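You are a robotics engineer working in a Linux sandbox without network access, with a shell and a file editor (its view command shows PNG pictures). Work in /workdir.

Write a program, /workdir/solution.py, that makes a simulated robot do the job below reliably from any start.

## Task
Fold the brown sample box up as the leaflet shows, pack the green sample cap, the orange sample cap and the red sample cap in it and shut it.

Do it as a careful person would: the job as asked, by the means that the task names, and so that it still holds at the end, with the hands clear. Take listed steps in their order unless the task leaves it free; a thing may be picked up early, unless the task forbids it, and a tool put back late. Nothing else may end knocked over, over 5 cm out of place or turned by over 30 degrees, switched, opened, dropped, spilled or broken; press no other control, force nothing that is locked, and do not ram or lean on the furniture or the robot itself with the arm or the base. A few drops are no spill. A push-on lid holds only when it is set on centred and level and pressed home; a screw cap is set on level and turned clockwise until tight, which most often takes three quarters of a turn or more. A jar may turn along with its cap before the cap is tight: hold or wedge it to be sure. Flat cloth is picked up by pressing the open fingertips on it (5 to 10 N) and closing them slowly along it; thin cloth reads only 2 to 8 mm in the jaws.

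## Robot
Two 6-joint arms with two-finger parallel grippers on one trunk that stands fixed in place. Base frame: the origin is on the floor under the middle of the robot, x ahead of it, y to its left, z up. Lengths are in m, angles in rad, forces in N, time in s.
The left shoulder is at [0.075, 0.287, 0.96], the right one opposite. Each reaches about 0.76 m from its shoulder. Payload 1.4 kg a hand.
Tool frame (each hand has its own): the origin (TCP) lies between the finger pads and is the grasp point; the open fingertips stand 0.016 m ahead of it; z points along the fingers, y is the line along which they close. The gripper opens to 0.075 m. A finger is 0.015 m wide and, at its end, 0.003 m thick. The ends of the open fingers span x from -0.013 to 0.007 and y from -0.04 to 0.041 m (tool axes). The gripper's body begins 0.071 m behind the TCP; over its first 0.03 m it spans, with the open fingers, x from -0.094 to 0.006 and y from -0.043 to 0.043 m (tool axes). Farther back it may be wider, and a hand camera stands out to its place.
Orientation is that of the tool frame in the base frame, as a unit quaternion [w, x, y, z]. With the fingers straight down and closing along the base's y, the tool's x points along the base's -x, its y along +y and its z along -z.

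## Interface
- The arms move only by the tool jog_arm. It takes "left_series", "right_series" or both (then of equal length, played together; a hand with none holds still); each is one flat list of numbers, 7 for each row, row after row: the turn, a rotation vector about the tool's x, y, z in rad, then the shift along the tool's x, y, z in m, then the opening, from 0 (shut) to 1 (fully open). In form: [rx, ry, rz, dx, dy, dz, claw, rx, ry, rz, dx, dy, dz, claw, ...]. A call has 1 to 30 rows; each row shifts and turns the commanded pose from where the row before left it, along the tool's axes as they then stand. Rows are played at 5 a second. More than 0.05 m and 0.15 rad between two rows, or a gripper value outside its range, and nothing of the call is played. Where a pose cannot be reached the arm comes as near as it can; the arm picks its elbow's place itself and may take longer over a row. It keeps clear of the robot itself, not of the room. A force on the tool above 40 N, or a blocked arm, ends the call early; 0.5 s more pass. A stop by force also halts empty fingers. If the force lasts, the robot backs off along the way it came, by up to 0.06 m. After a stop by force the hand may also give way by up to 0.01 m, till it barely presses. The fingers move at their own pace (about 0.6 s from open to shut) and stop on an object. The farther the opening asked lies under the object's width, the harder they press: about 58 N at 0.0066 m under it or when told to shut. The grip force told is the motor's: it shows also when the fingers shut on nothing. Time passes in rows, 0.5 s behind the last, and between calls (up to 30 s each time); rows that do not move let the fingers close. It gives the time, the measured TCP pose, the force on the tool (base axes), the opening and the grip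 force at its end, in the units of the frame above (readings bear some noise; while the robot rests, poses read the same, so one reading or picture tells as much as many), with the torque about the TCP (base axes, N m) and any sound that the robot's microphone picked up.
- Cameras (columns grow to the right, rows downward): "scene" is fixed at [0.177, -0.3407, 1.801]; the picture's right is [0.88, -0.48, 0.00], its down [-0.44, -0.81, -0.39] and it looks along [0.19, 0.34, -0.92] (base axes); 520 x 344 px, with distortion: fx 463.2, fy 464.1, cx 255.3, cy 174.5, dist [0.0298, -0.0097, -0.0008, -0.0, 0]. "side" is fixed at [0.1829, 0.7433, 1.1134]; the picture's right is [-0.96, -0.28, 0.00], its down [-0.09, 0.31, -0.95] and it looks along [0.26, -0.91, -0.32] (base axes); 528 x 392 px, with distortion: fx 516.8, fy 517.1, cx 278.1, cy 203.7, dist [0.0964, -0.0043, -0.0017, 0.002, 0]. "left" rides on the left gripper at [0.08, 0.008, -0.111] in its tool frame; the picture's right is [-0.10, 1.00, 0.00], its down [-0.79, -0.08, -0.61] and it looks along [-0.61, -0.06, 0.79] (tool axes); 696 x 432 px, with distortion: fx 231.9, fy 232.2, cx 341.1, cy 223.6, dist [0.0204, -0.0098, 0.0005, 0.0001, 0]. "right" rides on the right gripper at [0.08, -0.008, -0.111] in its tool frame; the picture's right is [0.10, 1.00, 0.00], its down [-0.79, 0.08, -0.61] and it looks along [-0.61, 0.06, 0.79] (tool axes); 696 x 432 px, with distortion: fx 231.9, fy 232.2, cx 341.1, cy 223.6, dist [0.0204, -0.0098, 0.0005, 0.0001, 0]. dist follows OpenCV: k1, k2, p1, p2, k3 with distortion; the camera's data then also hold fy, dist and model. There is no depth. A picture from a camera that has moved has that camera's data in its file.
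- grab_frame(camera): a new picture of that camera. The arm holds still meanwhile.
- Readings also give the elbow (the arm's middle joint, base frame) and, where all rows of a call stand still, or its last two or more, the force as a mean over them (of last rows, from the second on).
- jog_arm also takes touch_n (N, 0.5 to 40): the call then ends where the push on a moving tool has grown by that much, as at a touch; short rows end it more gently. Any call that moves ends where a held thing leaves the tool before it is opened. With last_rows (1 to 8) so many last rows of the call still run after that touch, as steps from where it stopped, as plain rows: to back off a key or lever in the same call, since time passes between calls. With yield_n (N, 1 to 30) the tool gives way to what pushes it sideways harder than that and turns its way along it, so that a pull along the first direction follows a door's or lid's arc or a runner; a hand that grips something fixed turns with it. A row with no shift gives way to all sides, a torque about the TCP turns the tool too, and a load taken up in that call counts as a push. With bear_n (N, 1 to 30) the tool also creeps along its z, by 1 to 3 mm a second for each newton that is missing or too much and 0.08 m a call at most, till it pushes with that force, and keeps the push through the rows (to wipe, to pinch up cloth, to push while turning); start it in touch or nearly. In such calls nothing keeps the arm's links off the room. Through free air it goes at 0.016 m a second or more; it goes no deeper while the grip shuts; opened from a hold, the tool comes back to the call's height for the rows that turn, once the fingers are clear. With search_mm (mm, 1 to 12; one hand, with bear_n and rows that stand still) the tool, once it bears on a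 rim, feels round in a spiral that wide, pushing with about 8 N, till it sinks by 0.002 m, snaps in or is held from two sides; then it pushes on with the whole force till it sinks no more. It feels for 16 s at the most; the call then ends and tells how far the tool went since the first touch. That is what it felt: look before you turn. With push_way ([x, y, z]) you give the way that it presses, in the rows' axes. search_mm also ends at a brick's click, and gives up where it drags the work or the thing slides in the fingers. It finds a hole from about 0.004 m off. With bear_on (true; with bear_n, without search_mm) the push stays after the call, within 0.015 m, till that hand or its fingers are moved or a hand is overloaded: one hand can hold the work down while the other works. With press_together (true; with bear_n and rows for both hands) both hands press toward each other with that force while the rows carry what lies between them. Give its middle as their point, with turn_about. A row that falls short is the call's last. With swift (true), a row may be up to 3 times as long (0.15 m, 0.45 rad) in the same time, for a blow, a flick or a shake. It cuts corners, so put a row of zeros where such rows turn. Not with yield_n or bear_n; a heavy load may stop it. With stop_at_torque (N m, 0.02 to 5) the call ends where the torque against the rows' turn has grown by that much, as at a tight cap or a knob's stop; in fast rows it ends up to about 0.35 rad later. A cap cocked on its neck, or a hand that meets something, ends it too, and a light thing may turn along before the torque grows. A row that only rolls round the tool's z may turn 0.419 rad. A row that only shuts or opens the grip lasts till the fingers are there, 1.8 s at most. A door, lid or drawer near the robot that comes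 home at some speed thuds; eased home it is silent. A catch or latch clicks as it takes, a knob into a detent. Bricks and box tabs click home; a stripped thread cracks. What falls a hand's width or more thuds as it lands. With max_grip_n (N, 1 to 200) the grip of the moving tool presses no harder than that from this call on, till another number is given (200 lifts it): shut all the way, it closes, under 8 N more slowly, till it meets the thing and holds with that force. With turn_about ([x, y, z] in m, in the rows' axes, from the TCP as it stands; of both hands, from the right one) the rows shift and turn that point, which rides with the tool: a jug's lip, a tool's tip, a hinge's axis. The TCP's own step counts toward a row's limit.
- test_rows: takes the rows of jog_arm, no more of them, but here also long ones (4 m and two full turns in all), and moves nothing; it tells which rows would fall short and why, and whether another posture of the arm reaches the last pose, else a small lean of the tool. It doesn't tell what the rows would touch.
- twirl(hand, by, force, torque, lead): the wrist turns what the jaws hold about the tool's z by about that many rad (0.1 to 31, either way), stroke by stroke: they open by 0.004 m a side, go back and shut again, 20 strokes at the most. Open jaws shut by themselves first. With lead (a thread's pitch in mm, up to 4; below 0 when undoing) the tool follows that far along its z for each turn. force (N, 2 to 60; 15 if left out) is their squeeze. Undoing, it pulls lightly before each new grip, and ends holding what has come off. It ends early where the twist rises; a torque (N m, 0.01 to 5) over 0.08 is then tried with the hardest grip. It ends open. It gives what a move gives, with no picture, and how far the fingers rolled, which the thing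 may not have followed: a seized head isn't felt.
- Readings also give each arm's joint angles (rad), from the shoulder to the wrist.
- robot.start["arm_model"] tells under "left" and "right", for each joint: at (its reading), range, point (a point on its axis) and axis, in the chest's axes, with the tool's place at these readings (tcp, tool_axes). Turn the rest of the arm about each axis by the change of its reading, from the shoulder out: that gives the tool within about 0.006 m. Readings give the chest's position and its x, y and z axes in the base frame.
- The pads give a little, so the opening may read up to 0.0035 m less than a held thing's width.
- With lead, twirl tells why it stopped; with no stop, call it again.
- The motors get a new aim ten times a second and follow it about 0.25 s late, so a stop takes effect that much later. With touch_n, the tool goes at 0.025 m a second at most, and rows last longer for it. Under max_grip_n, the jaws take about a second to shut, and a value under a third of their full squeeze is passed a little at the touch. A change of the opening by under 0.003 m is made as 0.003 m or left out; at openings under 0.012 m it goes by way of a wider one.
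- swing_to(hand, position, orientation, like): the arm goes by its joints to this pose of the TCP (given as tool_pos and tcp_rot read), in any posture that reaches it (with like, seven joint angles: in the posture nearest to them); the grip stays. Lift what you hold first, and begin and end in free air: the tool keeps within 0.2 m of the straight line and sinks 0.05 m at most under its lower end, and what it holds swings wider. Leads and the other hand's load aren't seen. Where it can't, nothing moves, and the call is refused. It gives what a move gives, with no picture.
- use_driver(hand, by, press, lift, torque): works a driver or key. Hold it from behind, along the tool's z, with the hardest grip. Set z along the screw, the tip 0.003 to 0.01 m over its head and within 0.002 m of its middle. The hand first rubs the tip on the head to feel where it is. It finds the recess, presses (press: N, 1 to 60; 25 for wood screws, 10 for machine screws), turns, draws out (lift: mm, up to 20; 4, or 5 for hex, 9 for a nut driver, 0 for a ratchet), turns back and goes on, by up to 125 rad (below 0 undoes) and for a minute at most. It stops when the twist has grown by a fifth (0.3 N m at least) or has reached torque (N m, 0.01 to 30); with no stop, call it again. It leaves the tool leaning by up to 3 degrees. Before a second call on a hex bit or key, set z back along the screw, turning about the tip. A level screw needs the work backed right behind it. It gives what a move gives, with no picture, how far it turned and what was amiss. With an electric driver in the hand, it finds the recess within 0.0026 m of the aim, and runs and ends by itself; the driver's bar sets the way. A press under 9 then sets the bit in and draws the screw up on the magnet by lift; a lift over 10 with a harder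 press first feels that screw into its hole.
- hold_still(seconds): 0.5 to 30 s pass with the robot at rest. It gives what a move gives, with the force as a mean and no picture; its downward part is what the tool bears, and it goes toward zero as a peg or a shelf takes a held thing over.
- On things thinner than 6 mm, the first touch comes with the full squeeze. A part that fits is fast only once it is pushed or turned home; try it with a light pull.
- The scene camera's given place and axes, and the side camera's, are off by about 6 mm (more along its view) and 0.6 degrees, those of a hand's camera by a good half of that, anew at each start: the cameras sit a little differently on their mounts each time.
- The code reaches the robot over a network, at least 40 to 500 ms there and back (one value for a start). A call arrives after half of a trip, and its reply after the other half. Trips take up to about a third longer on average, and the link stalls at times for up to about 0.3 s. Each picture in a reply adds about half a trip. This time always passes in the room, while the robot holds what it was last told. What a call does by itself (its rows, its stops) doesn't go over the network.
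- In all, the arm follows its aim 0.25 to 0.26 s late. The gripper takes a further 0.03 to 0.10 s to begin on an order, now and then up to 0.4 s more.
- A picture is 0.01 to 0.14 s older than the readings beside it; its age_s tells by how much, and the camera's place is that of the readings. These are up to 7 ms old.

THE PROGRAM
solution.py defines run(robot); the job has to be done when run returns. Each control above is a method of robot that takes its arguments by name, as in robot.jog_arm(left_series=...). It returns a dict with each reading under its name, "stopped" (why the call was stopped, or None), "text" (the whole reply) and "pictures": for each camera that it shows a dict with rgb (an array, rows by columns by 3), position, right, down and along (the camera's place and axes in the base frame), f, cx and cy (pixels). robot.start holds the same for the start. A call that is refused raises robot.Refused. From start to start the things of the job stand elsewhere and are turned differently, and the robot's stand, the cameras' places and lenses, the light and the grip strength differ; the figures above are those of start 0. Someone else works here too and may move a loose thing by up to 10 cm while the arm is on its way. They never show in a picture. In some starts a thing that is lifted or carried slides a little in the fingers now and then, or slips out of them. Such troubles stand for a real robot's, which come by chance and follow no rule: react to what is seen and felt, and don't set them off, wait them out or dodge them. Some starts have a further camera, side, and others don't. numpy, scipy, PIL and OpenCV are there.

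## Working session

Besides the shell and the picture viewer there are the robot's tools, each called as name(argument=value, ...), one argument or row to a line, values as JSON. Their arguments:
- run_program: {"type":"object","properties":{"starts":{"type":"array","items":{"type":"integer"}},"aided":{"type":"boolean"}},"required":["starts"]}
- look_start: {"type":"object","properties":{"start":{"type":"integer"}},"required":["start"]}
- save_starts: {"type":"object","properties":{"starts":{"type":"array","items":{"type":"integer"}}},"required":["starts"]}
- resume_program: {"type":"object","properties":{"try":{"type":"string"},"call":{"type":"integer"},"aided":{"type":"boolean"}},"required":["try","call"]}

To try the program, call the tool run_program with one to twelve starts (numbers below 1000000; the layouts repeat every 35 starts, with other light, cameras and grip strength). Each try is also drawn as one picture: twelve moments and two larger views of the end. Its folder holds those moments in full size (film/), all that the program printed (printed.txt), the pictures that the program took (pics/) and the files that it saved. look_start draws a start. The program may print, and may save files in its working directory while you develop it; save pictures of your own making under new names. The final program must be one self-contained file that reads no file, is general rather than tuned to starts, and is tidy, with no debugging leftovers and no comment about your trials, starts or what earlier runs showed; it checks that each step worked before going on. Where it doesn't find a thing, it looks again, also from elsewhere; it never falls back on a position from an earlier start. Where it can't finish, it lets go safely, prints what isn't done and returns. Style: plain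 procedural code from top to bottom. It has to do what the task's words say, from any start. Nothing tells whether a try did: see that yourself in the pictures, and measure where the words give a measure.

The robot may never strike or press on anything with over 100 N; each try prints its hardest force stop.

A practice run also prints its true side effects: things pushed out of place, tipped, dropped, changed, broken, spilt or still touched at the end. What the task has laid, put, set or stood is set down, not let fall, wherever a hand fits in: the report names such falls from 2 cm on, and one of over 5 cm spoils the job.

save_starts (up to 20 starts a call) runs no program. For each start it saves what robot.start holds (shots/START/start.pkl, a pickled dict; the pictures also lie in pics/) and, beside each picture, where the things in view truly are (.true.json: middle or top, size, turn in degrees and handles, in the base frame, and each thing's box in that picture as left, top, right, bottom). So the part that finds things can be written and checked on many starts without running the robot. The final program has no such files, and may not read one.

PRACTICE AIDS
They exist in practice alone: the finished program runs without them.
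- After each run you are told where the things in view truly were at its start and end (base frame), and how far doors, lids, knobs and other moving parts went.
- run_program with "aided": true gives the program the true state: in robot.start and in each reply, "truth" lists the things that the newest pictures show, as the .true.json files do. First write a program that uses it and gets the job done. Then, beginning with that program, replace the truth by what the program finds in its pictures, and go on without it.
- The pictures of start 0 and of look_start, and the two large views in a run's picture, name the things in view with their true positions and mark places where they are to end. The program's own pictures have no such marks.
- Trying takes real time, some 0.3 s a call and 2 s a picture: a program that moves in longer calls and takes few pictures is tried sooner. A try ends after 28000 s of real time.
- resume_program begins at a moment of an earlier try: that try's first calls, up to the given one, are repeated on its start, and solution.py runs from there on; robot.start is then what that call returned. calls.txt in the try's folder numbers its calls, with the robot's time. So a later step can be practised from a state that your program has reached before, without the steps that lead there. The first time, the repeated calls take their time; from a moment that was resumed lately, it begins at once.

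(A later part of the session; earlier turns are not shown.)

```bash
cd /workdir && ls && wc -l lib3.py exp/*.py
```

```text
cal.py
callat.sh
d2.py
design.py
dry.py
exp
fit0.py
geo.py
kin.py
last.sh
lg.py
lib0.py
lib1.py
lib2.py
lib3.py
mk.sh
mont.py
out.txt
pics
probe.pkl
runs
shots
show.sh
solution.py
start0
t.py
v
vis.py
  189 lib3.py
   13 exp/e1.py
   12 exp/e10.py
   17 exp/e11.py
   16 exp/e12.py
   28 exp/e13.py
    8 exp/e14.py
    8 exp/e15.py
   12 exp/e16.py
   18 exp/e17.py
   19 exp/e18.py
    2 exp/e19.py
   29 exp/e2.py
    4 exp/e20.py
    5 exp/e21.py
    6 exp/e22.py
    4 exp/e23.py
    6 exp/e24.py
    4 exp/e25.py
    4 exp/e26.py
   15 exp/e27.py
   20 exp/e28.py
   10 exp/e29.py
   22 exp/e3.py
   14 exp/e30.py
   10 exp/e31.py
    6 exp/e32.py
    4 exp/e33.py
   18 exp/e4.py
   22 exp/e5.py
   20 exp/e6.py
   23 exp/e7.py
   19 exp/e8.py
   22 exp/e9.py
   68 exp/p1.py
   53 exp/p2.py
   84 exp/p3.py
   43 exp/p4.py
  877 total
```

```bash
cd /workdir && cat lib3.py
```

```text
import numpy as np, cv2, json, pickle
from scipy.spatial.transform import Rotation as Rot
from scipy.optimize import least_squares
from scipy.ndimage import map_coordinates, gaussian_filter1d
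np.set_printoptions(precision=4, suppress=True, linewidth=200)
OUT=open('out.txt','w')
def P(*a): print(*a,file=OUT,flush=True)
def rv(v): return Rot.from_rotvec(np.asarray(v,float)).as_matrix()
def q2m(q): return Rot.from_quat([q[1],q[2],q[3],q[0]]).as_matrix()
def m2q(R):
    x,y,z,w=Rot.from_matrix(R).as_quat(); return [float(w),float(x),float(y),float(z)]
def lg(R): return Rot.from_matrix(R).as_rotvec()
RD=np.diag([-1.,1,-1])
def Rz(a): c,s=np.cos(a),np.sin(a); return np.array([[c,-s,0],[s,c,0],[0,0,1]])
def Ry(a): c,s=np.cos(a),np.sin(a); return np.array([[c,0,s],[0,1,0],[-s,0,c]])
def Rx(a): c,s=np.cos(a),np.sin(a); return np.array([[1,0,0],[0,c,-s],[0,s,c]])
D=np.radians
R0=np.array([[0,0,1.],[0,1,0],[-1,0,0]])
LO=np.array([-2.58,-1.535,0.035,-1.535,0.035,-2.059]); HI=np.array([3.01,2.059,3.054,1.535,3.106,2.059])
def ik(h,p,R):
    s=1 if h=='left' else -1
    W=np.asarray(p)-R@[0.044,0,0.1663]-[0.06,0.3*s,0.96]
    a1=np.arctan2(W[1],W[0]); M=Rz(-a1)@R@R0.T
    a5=np.arcsin(np.clip(M[1,0],-1,1)); phi=np.arctan2(-M[2,0],M[0,0]); a6=np.arctan2(-M[1,2],M[1,1])
    r=np.hypot(W[0],W[1])-0.02-0.074*np.cos(phi); z=W[2]+0.074*np.sin(phi)
    l1,l2=0.264,np.hypot(0.245,0.06); d=np.hypot(r,z)
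    c=(d*d-l1*l1-l2*l2)/(2*l1*l2)
    if abs(c)>1: return None
    e=np.arccos(c); q2=np.arctan2(r,z)-np.arctan2(l2*np.sin(e),l1+l2*np.cos(e)); q3=e+np.arctan2(0.06,0.245)
    return np.array([-s*a1,q2,q3,phi-q2-q3+np.pi/2,np.pi/2+s*a5,-s*a6])
def margin(h,p,R):
    q=ik(h,p,R)
    if q is None: return -1
    return min(np.min(q-LO),np.min(HI-q),q[2]-0.24)
def fk(h,q):
    s=1 if h=='left' else -1
    R=Rz(-s*q[0]); p=np.array([0.06,0.3*s,0.96])+R@[0.02,0,0]
    R=R@Ry(q[1]); p=p+R@[0,0,0.264]
    R=R@Ry(q[2]-np.pi/2); p=p+R@[0.245,0,0.06]
    R=R@Ry(q[3]); p=p+R@[0.074,0,0]
    R=R@Rz(s*(q[4]-np.pi/2))@Rx(-s*q[5])@R0
    return p+R@[0.044,0,0.1663],R
def ori(yaw,pitch=0,roll=0):
    "fingers down, camera looking toward yaw; pitch>0 points the fingers toward yaw; roll about the heading"
    return Rz(D(yaw))@Rx(D(roll))@Ry(-D(pitch))@RD
HANDS=('left','right'); SG={'left':1,'right':-1}
BAND=D([0.3,1.05,0.8,0.9,0.65,0.6])
TIP=np.array([0.001,0,0.016])
CAMR={'left':rv([-0.4963,-0.5477,1.6016]),'right':rv([-0.5335,-0.4838,1.4154])}
CAMP={'left':np.array([0.0804,0.0078,-0.111]),'right':np.array([0.0804,-0.0079,-0.111])}
class S: pass
LOG=[]
def joints(h): return np.delete(S.r[h+'_joint angles'],2)
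def init(robot):
    S.robot=robot; S.r=robot.start; S.cmd={}; S.lag={}; S.claw={}; S.qd={}; S.dir={}; S.dq={}; S.off={}; S.aim={}; S.mount={}; S.pt={h:TIP for h in HANDS}; S.F={h:np.zeros(3) for h in HANDS}
    for h in HANDS:
        S.cmd[h]=(np.array(S.r[h+'_tool_pos']), q2m(S.r[h+'_tcp_rot'])); S.claw[h]=min(1,S.r[h+'_gripper_width']/0.075)
        S.lag[h]=np.array([BAND,BAND]); S.qd[h]=joints(h); S.dir[h]=np.zeros(6); S.dq[h]=np.zeros(6); S.off[h]=np.zeros(3); S.mount[h]=np.zeros(6); S.aim[h]=true(h)
    S.box=np.zeros(3)
def true(h,q=None):
    p,R=fk(h,(joints(h) if q is None else q)+S.dq[h]); return p+S.off[h]+R@S.pt[h],R
def solve(h,p,R):
    q=ik(h,p-R@S.pt[h]-S.off[h],R)
    if q is None: raise RuntimeError(f'{h} out of reach {p}')
    q=q-S.dq[h]
    if np.any(q<LO+0.03) or np.any(q>HI-0.03) or q[2]<0.3: raise RuntimeError(f'{h} joint limit {p} {np.degrees(q)}')
    return q
def row(h,qc,claw):
    p0,Ra=S.cmd[h]; p,R=fk(h,qc); d=Ra.T@(p-p0); w=lg(Ra.T@R)
    k=min(1,0.049/max(np.linalg.norm(d),1e-9),0.148/max(np.linalg.norm(w),1e-9)); d*=k; w*=k
    S.cmd[h]=(p0+Ra@d,Ra@rv(w)); S.claw[h]=claw
    return [float(x) for x in (*w,*d,claw)]
KP=np.array([80,80,80,10,10,10.])
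def qrow(h,q,claw,F):
    d=q-S.qd[h]; S.dir[h]=np.clip(S.dir[h]+d/D(0.15),-1,1); S.qd[h]=q
    return row(h,np.clip(q+np.where(S.dir[h]>0,*S.lag[h])*S.dir[h]+(jac(h,q,S.pt[h])[:3].T@F/KP if F.any() else 0),LO+[0.02,0.02,0.25,0.02,0.02,0.02],HI-0.02),claw)
def play(rows,**kw):
    N=len(next(iter(rows.values())))
    for i in range(0,N,30):
        S.r=S.robot.jog_arm(**{h+'_series':sum(r[i:i+30],[]) for h,r in rows.items()},**kw)
        extra=[l for l in S.r['text'].split('\n') if not l.startswith(('left_','right_','t:','chest','left joints','right joints'))]
        LOG.append(({h:ik(h,*S.cmd[h]) for h in HANDS},{k:v for k,v in S.r.items() if k!='pictures'})); pickle.dump(LOG,open('log.pkl','wb'))
        extra=[l for l in extra if not l.startswith('stops so far')]
        if extra or S.r['stopped']: P('  !!',S.r['t'],[e[:230] for e in extra])
        if any('out of reach' in e for e in extra): raise RuntimeError('unreachable')
        if S.r['stopped']:
            for h in rows: rebase(h)
            return
def learn(h):
    lag=(ik(h,*S.cmd[h])-joints(h))*S.dir[h]
    for j in np.flatnonzero(np.abs(S.dir[h])>0.99): S.lag[h][int(S.dir[h][j]<0),j]=np.clip(lag[j],0.2*BAND[j],2.6*BAND[j])
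def settle(*hs,tol=0.0012,n=3):
    for i in range(n+1):
        for h in hs: learn(h); S.qd[h]=joints(h)
        todo=[h for h in hs if np.linalg.norm(true(h)[0]-S.aim[h][0])>tol]
        if not todo or i==n: return i
        path({h:[()] for h in todo},hold=2)
def rebase(h):
    S.cmd[h]=(np.array(S.r[h+'_tool_pos']), q2m(S.r[h+'_tcp_rot'])); S.qd[h]=joints(h); S.dir[h]=np.zeros(6); S.aim[h]=true(h); S.F[h]=np.zeros(3)
def path(W,step=0.025,astep=0.11,hold=1,fstep=5,**kw):
    """W: hand -> list of (tip, R, claw, force, point); None keeps the value"""
    full={}
    for h,w in W.items():
        cur=(*S.aim[h],S.claw[h],S.F[h],S.pt[h]); full[h]=[cur]
        for e in w:
            e=tuple(e)+(None,)*(5-len(e))
            cur=tuple(c if x is None else x for x,c in zip(e,cur)); full[h].append((np.asarray(cur[0],float),cur[1],cur[2],np.asarray(cur[3],float)*np.ones(3),cur[4]))
    rows={h:[] for h in W}; K=len(next(iter(W.values())))
    for k in range(K):
        n=max(max(np.linalg.norm(f[k+1][0]-f[k][0])/step,np.linalg.norm(f[k+1][4]-f[k][4])/step,np.linalg.norm(lg(f[k][1].T@f[k+1][1]))/astep,np.linalg.norm(f[k+1][3]-f[k][3])/fstep) for f in full.values()); n=max(1,int(np.ceil(n-1e-6)))
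        for h,f in full.items():
            (p0,Ra,c0,F0,t0),(p1,Rb,c1,F1,t1)=f[k],f[k+1]; w=lg(Ra.T@Rb)
            for i in list(range(1,n+1))+[n]*(hold if k==K-1 else 0):
                S.pt[h]=t0+(t1-t0)*i/n; rows[h].append(qrow(h,solve(h,p0+(p1-p0)*i/n,Ra@rv(w*i/n)),c1,F0+(F1-F0)*i/n))
    for h in W: S.aim[h]=full[h][-1][:2]; S.F[h]=full[h][-1][3]
    play(rows,**kw)
def travel(W,hold=2,**kw):
    "joint-space move; W: hand -> (tip,R,claw)"
    q1={h:solve(h,*w[:2]) for h,w in W.items()}; q0=dict(S.qd); n=1
    for h in W:
        ps=[fk(h,q0[h]+(q1[h]-q0[h])*t) for t in np.linspace(0,1,11)]
        n=max(n,*[10*max(np.linalg.norm(b[0]-a[0])/0.04,np.linalg.norm(lg(a[1].T@b[1]))/0.125) for a,b in zip(ps,ps[1:])])
    n=int(np.ceil(n))
    rows={h:[qrow(h,q0[h]+(q1[h]-q0[h])*min(1,i/n),S.claw[h] if w[2] is None else w[2],np.zeros(3)) for i in range(1,n+1+hold)] for h,w in W.items()}
    for h,w in W.items(): S.aim[h]=(np.asarray(w[0],float),w[1]); S.F[h]=np.zeros(3)
    play(rows,**kw)
UP=np.array([0,0,1.])
def home(*hs):
    travel({h:(np.array([0.33,SG[h]*0.30,0.90]),ori(0),None) for h in hs},hold=0)
def rebox():
    T=[]
    for c in ('side','scene'):
        grab(c); T+=[t for t in S.last['truth'] if t['name'] not in [k['name'] for k in T]]
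    S.T=T; b=truebox(T); P('box',b[:2],np.degrees(b[2]).round(1),' '.join(f"{short(t['name'][17:])}{t['now']:.0f}" for t in sorted(T,key=lambda t:t['name']) if 'now' in t and abs(t['now'])>0.5)); S.box=b
def go(h,p=None,R=None,c=None,F=None,**kw): path({h:[(p,R,c,F)]},**kw)
def V(u,v,z): return Rz(S.box[2])@np.array([u,v,z],float)
def grab(c):
    S.last=S.robot.grab_frame(camera=c); return S.last['pictures'][c]
def B(u,v,z=0):
    "box frame, mm, z above the table"
    return np.r_[S.box[:2],0.74]+Rz(S.box[2])@np.array([u,v,z])/1000
def inB(p): return Rz(-S.box[2])@(p-np.r_[S.box[:2],0.74])*1000
def O(yaw,pitch=0,roll=0): return Rz(S.box[2])@ori(yaw,pitch,roll)
GEO={'front wall':(-87.4,0),'back wall':(87.1,0),'inner wall':(-134.5,0),'left back ear':(86.6,121.9),'right back ear':(86.6,-121.9),'left front ear':(-89,122),'right front ear':(-89,-122),'left side':(0,122.1),'right side':(0,-122.1),'wall top':(-111.2,0),'lid':(169.3,0),'left lid wing':(171.7,112.3),'right lid wing':(171.7,-112.3)}
PIV={'front wall':(-66.7,0),'back wall':(66.6,0),'left side':(0,101.5),'right side':(0,-101.5)}
def truebox(truth):
    A=[(0,0) for t in truth if t['name']=='brown sample box'];Bb=[t['centre'][:2] for t in truth if t['name']=='brown sample box']
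    for t in truth:
        n=t['name'][17:]
        if n in PIV: A.append(PIV[n]);Bb.append(t['pivot'][:2])
    if len(A)<2: return None
    A=np.array(A)/1e3;Bb=np.array(Bb); a=A-A.mean(0);b=Bb-Bb.mean(0)
    y=np.arctan2((a[:,0]*b[:,1]-a[:,1]*b[:,0]).sum(),(a*b).sum())
    return np.r_[Bb.mean(0)-Rz(y)[:2,:2]@A.mean(0),y]
def short(n): return ''.join(w[0] for w in n.split()).upper() if ' ' in n else n
def st(tag,*hs,r=None):
    T=(r or S.r).get('truth',[]); s=f"{tag:10s} t{S.r['t']:.0f}"
    for h in hs:
        p,R=true(h); s+=f" {h[0]}{np.round(inB(p),1)} e{np.round(inB(p)-inB(S.aim[h][0]),1)} r{np.round(np.degrees(lg(R@S.aim[h][1].T)),1)} w{S.r[h+'_gripper_width']*1e3:.0f} g{S.r.get(h+'_gripper_force',0):.0f} F{np.round(S.r.get(h+'_mean force',S.r[h+'_force']))}"
    s+=' '+' '.join(f"{short(t['name'][17:])}{t['now']:.0f}" for t in sorted(T,key=lambda t:t['name']) if 'now' in t and abs(t['now'])>0.5)
    b=truebox(T)
    if b is not None:
        bx=[t for t in T if t['name']=='brown sample box']
        s+=f" box{np.round(inB(np.r_[b[:2],0])[:2])} {np.degrees(b[2]-S.box[2]):.1f}"+(f" z{bx[0]['centre'][2]*1e3-741:.0f} tilt{bx[0]['tilt']}" if bx and (bx[0]['tilt'] or bx[0]['centre'][2]>0.7425) else '')
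    P(s)
def cal0():
    S.dq={'left':D([0.16,0.15,1.33,-2.16,-0.1,2.39]),'right':D([-0.07,0.27,0.93,-4.23,-1.04,-0.59])}
    S.off={'left':np.array([1.4,2.3,5.8])/1e3,'right':np.array([-7,-1.1,3.1])/1e3}
    S.off['right'][2]+=0.002
    for h in HANDS: S.aim[h]=true(h)
def jac(h,q,pt=np.zeros(3)):
    p,R=fk(h,q); J=np.zeros((6,6))
    for j in range(6):
        p1,R1=fk(h,q+1e-5*np.eye(6)[j]); J[:3,j]=(p1+R1@pt-p-R@pt)/1e-5; J[3:,j]=lg(R1@R.T)/1e-5
    return J
def use(h,y=0,x=1,z=16):
    pt=np.array([x,y,z])/1e3; p,R=S.aim[h]; S.aim[h]=(p+R@(pt-S.pt[h]),R); S.pt[h]=pt
def ang(n):
    T=[t['now'] for t in S.r.get('truth',[]) if t['name'][17:]==n]
    return T[0] if T else None
def sync(h):
    p,R=fk(h,joints(h)); S.r=S.robot.swing_to(hand=h,position=[float(x) for x in p],orientation=m2q(R)); q=ik(h,p,R)
    S.cmd[h]=(p,R); S.qd[h]=q; S.dir[h]=np.zeros(6); S.aim[h]=true(h,q); S.F[h]=np.zeros(3)
def resume(robot):
    if 'left_tool_pos' not in robot.start: robot.start=robot.hold_still(seconds=0.5)
    init(robot); cal0()
    for h in HANDS: sync(h)
    rebox()
def L(yaw,lu=0,lv=0): return rv(V(D(lv),-D(lu),0))@O(yaw)
```

```bash
cd /workdir && cat exp/p3.py exp/p4.py exp/e30.py exp/e31.py exp/e32.py exp/e33.py
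```

```text
def snap(c,name):
    cv2.imwrite(name+'.png',grab(c)['rgb'][:,:,::-1])
def A(n):
    T=[t['now'] for t in S.T if t['name'][17:]==n] if 'DRY' not in globals() else [20]
    return T[0] if T else 0
def hover(h,p,R,c=0,up=0.012,high=0.05,n=2,**kw):
    travel({h:(p+max(high,up+0.02)*UP,R,c)},hold=0,**kw); go(h,p+up*UP,step=0.015,hold=3); return settle(h,n=n)
def hold(h,u,v,R,N=14):
    use(h); hover(h,B(u,v,3),R,high=0.075,n=0,max_grip_n=200)
    path({h:[(B(u,v,3),),(None,None,None,-N*UP)]},hold=1,step=0.005,fstep=2.5); st('hold',h)
def unhold(h):
    path({h:[(None,None,None,0),(S.aim[h][0]+0.075*UP,)]},fstep=7,hold=0)
def width(h): return S.r[h+'_gripper_width']*1e3
def frame(n,psi,yaw):
    n=np.array([*n,0.]); ax=V(*np.cross(n,UP)); R0=O(yaw,psi)
    return n,lambda r: rv(ax*D(r))@R0
def pinch(h,H,n,ell,yaw,psi,grip=10,press=16,top=32):
    n,R=frame(n,psi,yaw); k=-np.sign(R(0)[:,1]@V(*n)); a=66-ell; x=1 if abs(psi)<8 else 5; pt=lambda w: np.array([x,k*(w/2+1.5),16])/1e3
    p=B(*(np.array([*H,3])-a*n))
    use(h,k*37.5,x); hover(h,p,R(-3.8),c=72/75,max_grip_n=200)
    path({h:[(p,),(None,None,None,-press*UP)]},hold=1,step=0.005,fstep=3); st('press',h)
    path({h:[(None,None,40/75,None,pt(63))]},hold=2,max_grip_n=grip); st('pinch',h)
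    path({h:[(p,R(top),None,None,pt(47))]},astep=0.09,hold=0); st('rolled',h)
    path({h:[(p,None,1,None,pt(72)),(p,None,None,0),(p+0.01*UP,),(p+0.05*UP,R(5))]},fstep=10,hold=0,max_grip_n=200); st('up',h)
def fold(h,H,n,ell,yaw,psi,shift,top=152,wait=8,th0=28,w=30,rg=19,lift=0,rest=90):
    n,R=frame(n,psi,yaw); k=np.sign(R(0)[:,1]@V(*n)); x=1 if abs(psi)<8 else 5; pt=lambda w: np.array([x,k*w/2,16])/1e3
    Q=lambda s,z: B(*(np.array([*H,z])+n*s))
    def arc(th,out): return (Q(rg*np.cos(D(th))+out,3+rg*np.sin(D(th))+lift*np.clip((th-th0)/(top-th0),0,1)),R(th-90))
    use(h,k*w/2,x)
    travel({h:(Q(ell+8,60),R(th0-90),w/75)},hold=0,max_grip_n=200); go(h,Q(ell+8,7),step=0.015,hold=3); settle(h,n=2); st('before',h)
    path({h:[(Q(ell+2,4.5),),(Q(rg+2,4.5),)]},step=0.006,hold=2); st('fork',h); snap(h,f'fork{S.r["t"]:.0f}')
    path({h:[(None,None,None,None,pt(w-14)),(None,None,0,None,pt(-8))]},hold=2,max_grip_n=50); st('grip',h); use(h,0,x)
    path({h:[arc(a,shift*(a-th0)/(top-th0)) for a in np.linspace(th0+10,top,8)]},hold=2); st('over',h); snap('side',f'over{S.r["t"]:.0f}')
    S.r=S.robot.hold_still(seconds=wait)
    path({h:[arc(a,shift*(a-rest)/(top-rest)) for a in np.linspace(top,rest,5)]},hold=1); st('back',h)
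    path({h:[(None,None,0.4),(),(Q(0,ell+30+lift),)]},hold=0); st('free',h)
def crease(h,name,H,n,ell,yaw,tp,psip,tf,psif,shift,**kw):
    t=np.abs(np.array(n[::-1]))
    for i in range(1 if 'DRY' in globals() else 5):
        if sum(A(k) for k in name.split(","))>=19 and 'DRY' not in globals(): break
        pinch(h,np.array(H)+t*tp,n,ell,yaw,psip); home(h); rebox()
    fold(h,np.array(H)+t*tf,n,ell,yaw,psif,shift,**kw); home(h); rebox()
def take(h,p,R,w=30,grip=40):
    use(h); hover(h,p,R,c=w/75,up=0.03,n=1,max_grip_n=200); go(h,p,step=0.012,hold=2); go(h,c=0,hold=2,max_grip_n=grip); st('take',h)
def leave(h,w=30,up=0.05):
    p,R=S.aim[h]; path({h:[(None,None,w/75),(),(p-R[:,2]*up,)]},hold=0,max_grip_n=200)
def ear(h,s,e,a0,top=152,r=33,wait=8,psi=0):
    def arc(a,k=1): d=np.array([e*np.cos(D(a)),-s*np.sin(D(a))]); return (B(*(np.array([e*63.2,s*102.2])+r*d),24),L(np.degrees(np.arctan2(d[1],d[0])),psi*np.clip(1-a/90,0,1)))
    take(h,arc(a0/2-5)[0],arc(a0)[1],w=40)
    path({h:[arc(a) for a in np.linspace(a0+10,top,9)]},hold=2,astep=0.14); st('over',h); snap('scene',f'ear{S.r["t"]:.0f}')
    S.r=S.robot.hold_still(seconds=wait)
    path({h:[arc(a) for a in np.linspace(top,90,4)]},hold=1,astep=0.14); st('back',h); leave(h); st('free',h)
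def carry(h,pt,yaw,goal,psi=0):
    take(h,B(*pt),O(yaw,psi)); b0=S.box.copy(); W=[]
    for t in np.linspace(0.1,1,10):
        S.box=b0+(np.array([goal[0],goal[1],D(goal[2])])-b0)*t; W.append((B(*pt)+0.002*UP,O(yaw,psi)))
    path({h:W},hold=2); st('carried',h); leave(h)
def chain(f,t,i,r,off=0):
    "point on the inner wall, (inward, up) from the front crease"
    d=lambda a: np.array([-np.cos(D(a)),np.sin(D(a))]); a=f+t+i; m=np.array([-np.sin(D(a)),-np.cos(D(a))])
    return np.array([0,1.5])+41*d(f)+6.8*d(f+t)+r*d(a)+off*m,m
def frontup(h,v,psi,th0=28,w=30):
    n,R=frame((-1,0),psi,-90); k=np.sign(R(0)[:,1]@V(*n)); x=5; pt=lambda w: np.array([x,k*w/2,16])/1e3
    Q=lambda s,z: B(-66.7+s,v,z)
    use(h,k*w/2,x)
    travel({h:(Q(-96,60),R(th0-90),w/75)},hold=0,max_grip_n=200); go(h,Q(-96,7),step=0.015,hold=3); settle(h,n=2); st('before',h)
    path({h:[(Q(-90,4.5),),(Q(-66,4.5),)]},step=0.006,hold=2); st('fork',h)
    path({h:[(None,None,None,None,pt(w-14)),(None,None,0,None,pt(-8))]},hold=2,max_grip_n=50); st('grip',h); use(h,0,x)
    def arc(f,t,F): p,m=chain(f,t,0,15); return (Q(*p),R(f+t-90),None,V(np.sin(D(f)),0,np.cos(D(f)))*F)
    path({h:[arc(f,20-f/10,3.5) for f in np.linspace(12,93,8)]},hold=2); st('up',h); snap('side','frontup')
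    S.r=S.robot.hold_still(seconds=6)
    path({h:[arc(f,20-f/10,0) for f in np.linspace(90,55,4)]},hold=1); st('back',h); leave(h,up=0.045); st('free',h)
def rollover(h,v,psi,r=27):
    n,R=frame((-1,0),psi,-90); k=-np.sign(R(0)[:,1]@V(*n)); x=5; pt=lambda w: np.array([x,k*(w/2+1.5),16])/1e3
    def wp(f,t,i,lean,w,F,off=3):
        p,m=chain(f,t,i,r,off); return (B(-66.7+p[0],v,p[1]),R(-lean),w/75,-V(m[0],0,m[1])*F,pt(w))
    a=wp(52,16,0,50,45,0,14); use(h,k*24,x); go(h,a[0]+V(-0.02,0,0.04),a[1],a[2],hold=0); go(h,a[0],hold=2); st('start',h)
    path({h:[wp(55,20,0,50,45,0),wp(72,22,0,48,45,1.5),wp(90,25,0,45,45,3)]},step=0.012,hold=1); st('upright',h)
    path({h:[wp(90,42,0,42,45,4.5),wp(90,60,0,38,45,4.5),wp(90,75,0,30,42,5),wp(90,90,0,22,40,5.5)]},step=0.01,hold=1); st('level',h); snap('side','level')
    lo=lambda z,w,lean,F: (B(-66.7+w,v,z),R(-lean),w/75,-F*UP,pt(w))
    path({h:[lo(36,35,12,7),lo(26,33,4,8),lo(16,32,0,8),lo(7,31,0,8)]},step=0.008,hold=2,max_grip_n=40); st('down',h); snap('side','down')
    path({h:[lo(7,w,0,2) for w in (26,21,16,10)]},step=0.008,hold=1); st('in',h)
    go(h,c=0,hold=2); st('squeezed',h); snap(h,'squeezed')
    go(h,F=0,hold=0); leave(h,w=35); st('free',h)
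def rollover(h,v,psi,r=27,fresh=True):
    n,R=frame((-1,0),psi,-90); k=-np.sign(R(0)[:,1]@V(*n)); x=5; pt=lambda w: np.array([x,k*(w/2+1.5),16])/1e3
    def wp(f,t,i,lean,w,F,off=3):
        p,m=chain(f,t,i,r,off); return (B(-66.7+p[0],v,p[1]),R(-lean),w/75,-V(m[0],0,m[1])*F,pt(w))
    if fresh:
        a=wp(52,16,0,50,45,0,14); use(h,k*24,x); go(h,a[0]+V(-0.02,0,0.04),a[1],a[2],hold=0); go(h,a[0],hold=2); st('start',h)
        path({h:[wp(55,20,0,50,45,0),wp(72,22,0,48,45,1.5),wp(90,25,0,45,45,3),wp(90,42,0,42,45,4.5),wp(90,60,0,38,45,4.5),wp(90,75,0,30,42,5),wp(90,90,0,22,40,5.5)]},step=0.01,hold=0); st('level',h)
    else:
        use(h,k*23,x); hover(h,B(-70,v,52),R(-35),c=43/75,up=0,max_grip_n=200); st('start',h)
        path({h:[(B(-50,v,54),R(-30),None,V(2,0,0)),(B(-31,v,48),R(-24),41/75,V(3,0,0),pt(41))]},step=0.01,hold=1); st('level',h)
    lo=lambda z,w,lean,F: (B(-66.7+w,v,z),R(-lean),w/75,-F*UP,pt(w))
    path({h:[lo(36,35,12,7),lo(26,33,4,8),lo(18,31,0,7),lo(14,29,0,6.5)]},step=0.008,hold=2,max_grip_n=60); st('down',h)
    path({h:[lo(13,w,0,6) for w in (25,21,16,10)]},step=0.008,hold=1); st('in',h)
    go(h,c=0,hold=3); st('squeezed',h)
    go(h,c=0,hold=3,max_grip_n=9); st('relaxed',h)
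    for F in (12,18,24):
        go(h,F=-F*UP,fstep=3,hold=2); st('pull',h)
    go(h,F=0,hold=0); leave(h,w=35,up=0.06); st('free',h)
def latch(h):
    use(h,0,5); R=O(-90,12); Q=lambda z,u=-62: B(u,0,z)
    hover(h,Q(46),R,c=0,max_grip_n=200)
    path({h:[(Q(45),),(None,None,None,-22*UP)]},fstep=3,step=0.005,hold=2); st('press',h)
    go(h,F=0,hold=0); go(h,Q(80)); st('free',h)
def dr(a): return np.array([np.cos(D(a)),0,np.sin(D(a))])
def lidpt(b,l,s,d=0,v=0): return B(*(np.array([66.6,v,1.5])+41*dr(b)+s*dr(b+l)+d*dr(b+l+90)))
def holdtop(h,N=15):
    use(h,0,3); p=B(-62.5,0,44); hover(h,p,L(-90,35,-10),c=0,max_grip_n=200)
    path({h:[(p,),(None,None,None,-N*UP)]},hold=1,step=0.005,fstep=2.5); go(h,F=V(2.5,0,-N)); st('hold',h)
def lidup(h,top=55,psi=30):
    n,R=frame((1,0),psi,-90); v=-10
    take(h,lidpt(0,0,123,20,v),R(0),w=40)
    path({h:[(lidpt(b,0,123,20,v),R(0.8*b)) for b in np.linspace(8,top,6)]},hold=2); st('lifted',h)
    S.r=S.robot.hold_still(seconds=3)
    path({h:[(lidpt(b,0,123,20,v),R(0.8*b)) for b in np.linspace(top,0.56*top,3)]},hold=1); st('back',h); leave(h,w=40,up=0.04); st('free',h)
def lidpush(h,A0,A1,s=90,psi=25,step=15):
    n,R=frame((1,0),psi,-90); use(h,0,4)
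    def wp(a,d=-3,F=1.5): b=min(a,90); return (lidpt(b,a-b,s,d),R(-np.interp(a,[30,90,135,180],[66,55,30,10])),0,V(*dr(a+90))*F)
    if A0<100:
        p,Ra=wp(A0,-15)[:2]; far=p-Ra[:,2]*0.06
        travel({h:(far+0.08*UP,Ra,0)},hold=0); path({h:[(far,),(p,)]},hold=2); st('behind',h)
    for a in np.arange(A0,A1,step):
        path({h:[wp(x) for x in np.linspace(a,min(a+step,A1),4)[1:]]},hold=1,step=0.012); st(f'A{min(a+step,A1)}',h)
    return wp
def movecap(h,a,b,yaw0,yaw1,p0=0,p1=0):
    use(h); a=np.r_[a,0.749]; b=np.r_[b,0.750]
    travel({h:(a+0.06*UP,ori(yaw0,p0),1)})
    go(h,a,step=0.015,hold=2)
    go(h,c=0,hold=3,max_grip_n=12); st('grip',h)
    path({h:[(a+0.04*UP,),(b+0.04*UP,ori(yaw1,p1)),(b,)]},hold=2)
    go(h,c=1,hold=2,max_grip_n=200); go(h,b+0.06*UP)
def run(robot):
    resume(robot)
    movecap('right',(0.459,-0.331),(0.235,-0.33),0,-20); movecap('right',(0.515,-0.219),(0.315,-0.355),10,0,8); home('right')
    for h,s in (('left',1),('right',-1)):
        carry(h,(0,s*102,22),0,(0.33,s*0.07,0),psi=0); home(h); rebox()
        if 'DRY' in globals(): S.box=np.array([0.33,s*0.07,0])
        crease(h,h+' lid wing',(170,s*97),(0,s),32.5,0,-15,13,0,28,45)
def run(robot):
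    resume(robot)
    carry('right',(0,-102,22),0,(0.38,-0.01,99),psi=12); home('right'); rebox()
    if 'DRY' in globals(): S.box=np.array([0.38,-0.01,D(97)])
    for i in range(6):
        pinch('right',(-111,10),(-1,0),43.5,-90,3); home('right'); rebox()
        if A('wall top')+A('inner wall')>=17: break
    hold('left',25,-25,L(-110,-38,-8),N=16)
    frontup('right',12,18); rollover('right',0,12); latch('right'); home('right'); unhold('left'); home('left'); rebox()
    crease('left','lid flap',(230.5,0),(1,0),32,-90,0,0,-10,15,60)
def run(robot):
    resume(robot)
    holdtop('right'); lidup('left'); wp=lidpush('left',30,120,step=30); snap('side','a120'); lidpush('left',120,160,step=10); snap('side','a160'); snap('left','l160')
    lidpush('left',160,180,step=5); snap('side','a180')
    go('left',F=-6*UP,hold=2); st('press','left'); go('left',F=-12*UP,hold=2); st('press','left'); S.r=S.robot.hold_still(seconds=8)
    unhold('left'); st('free','left'); unhold('right'); home('left','right'); rebox()
def run(robot):
    resume(robot)
    hold('left',25,-25,L(-110,-38,-8),N=16)
    rollover('right',0,12,fresh=False); latch('right'); home('right'); unhold('left'); home('left'); rebox()
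```

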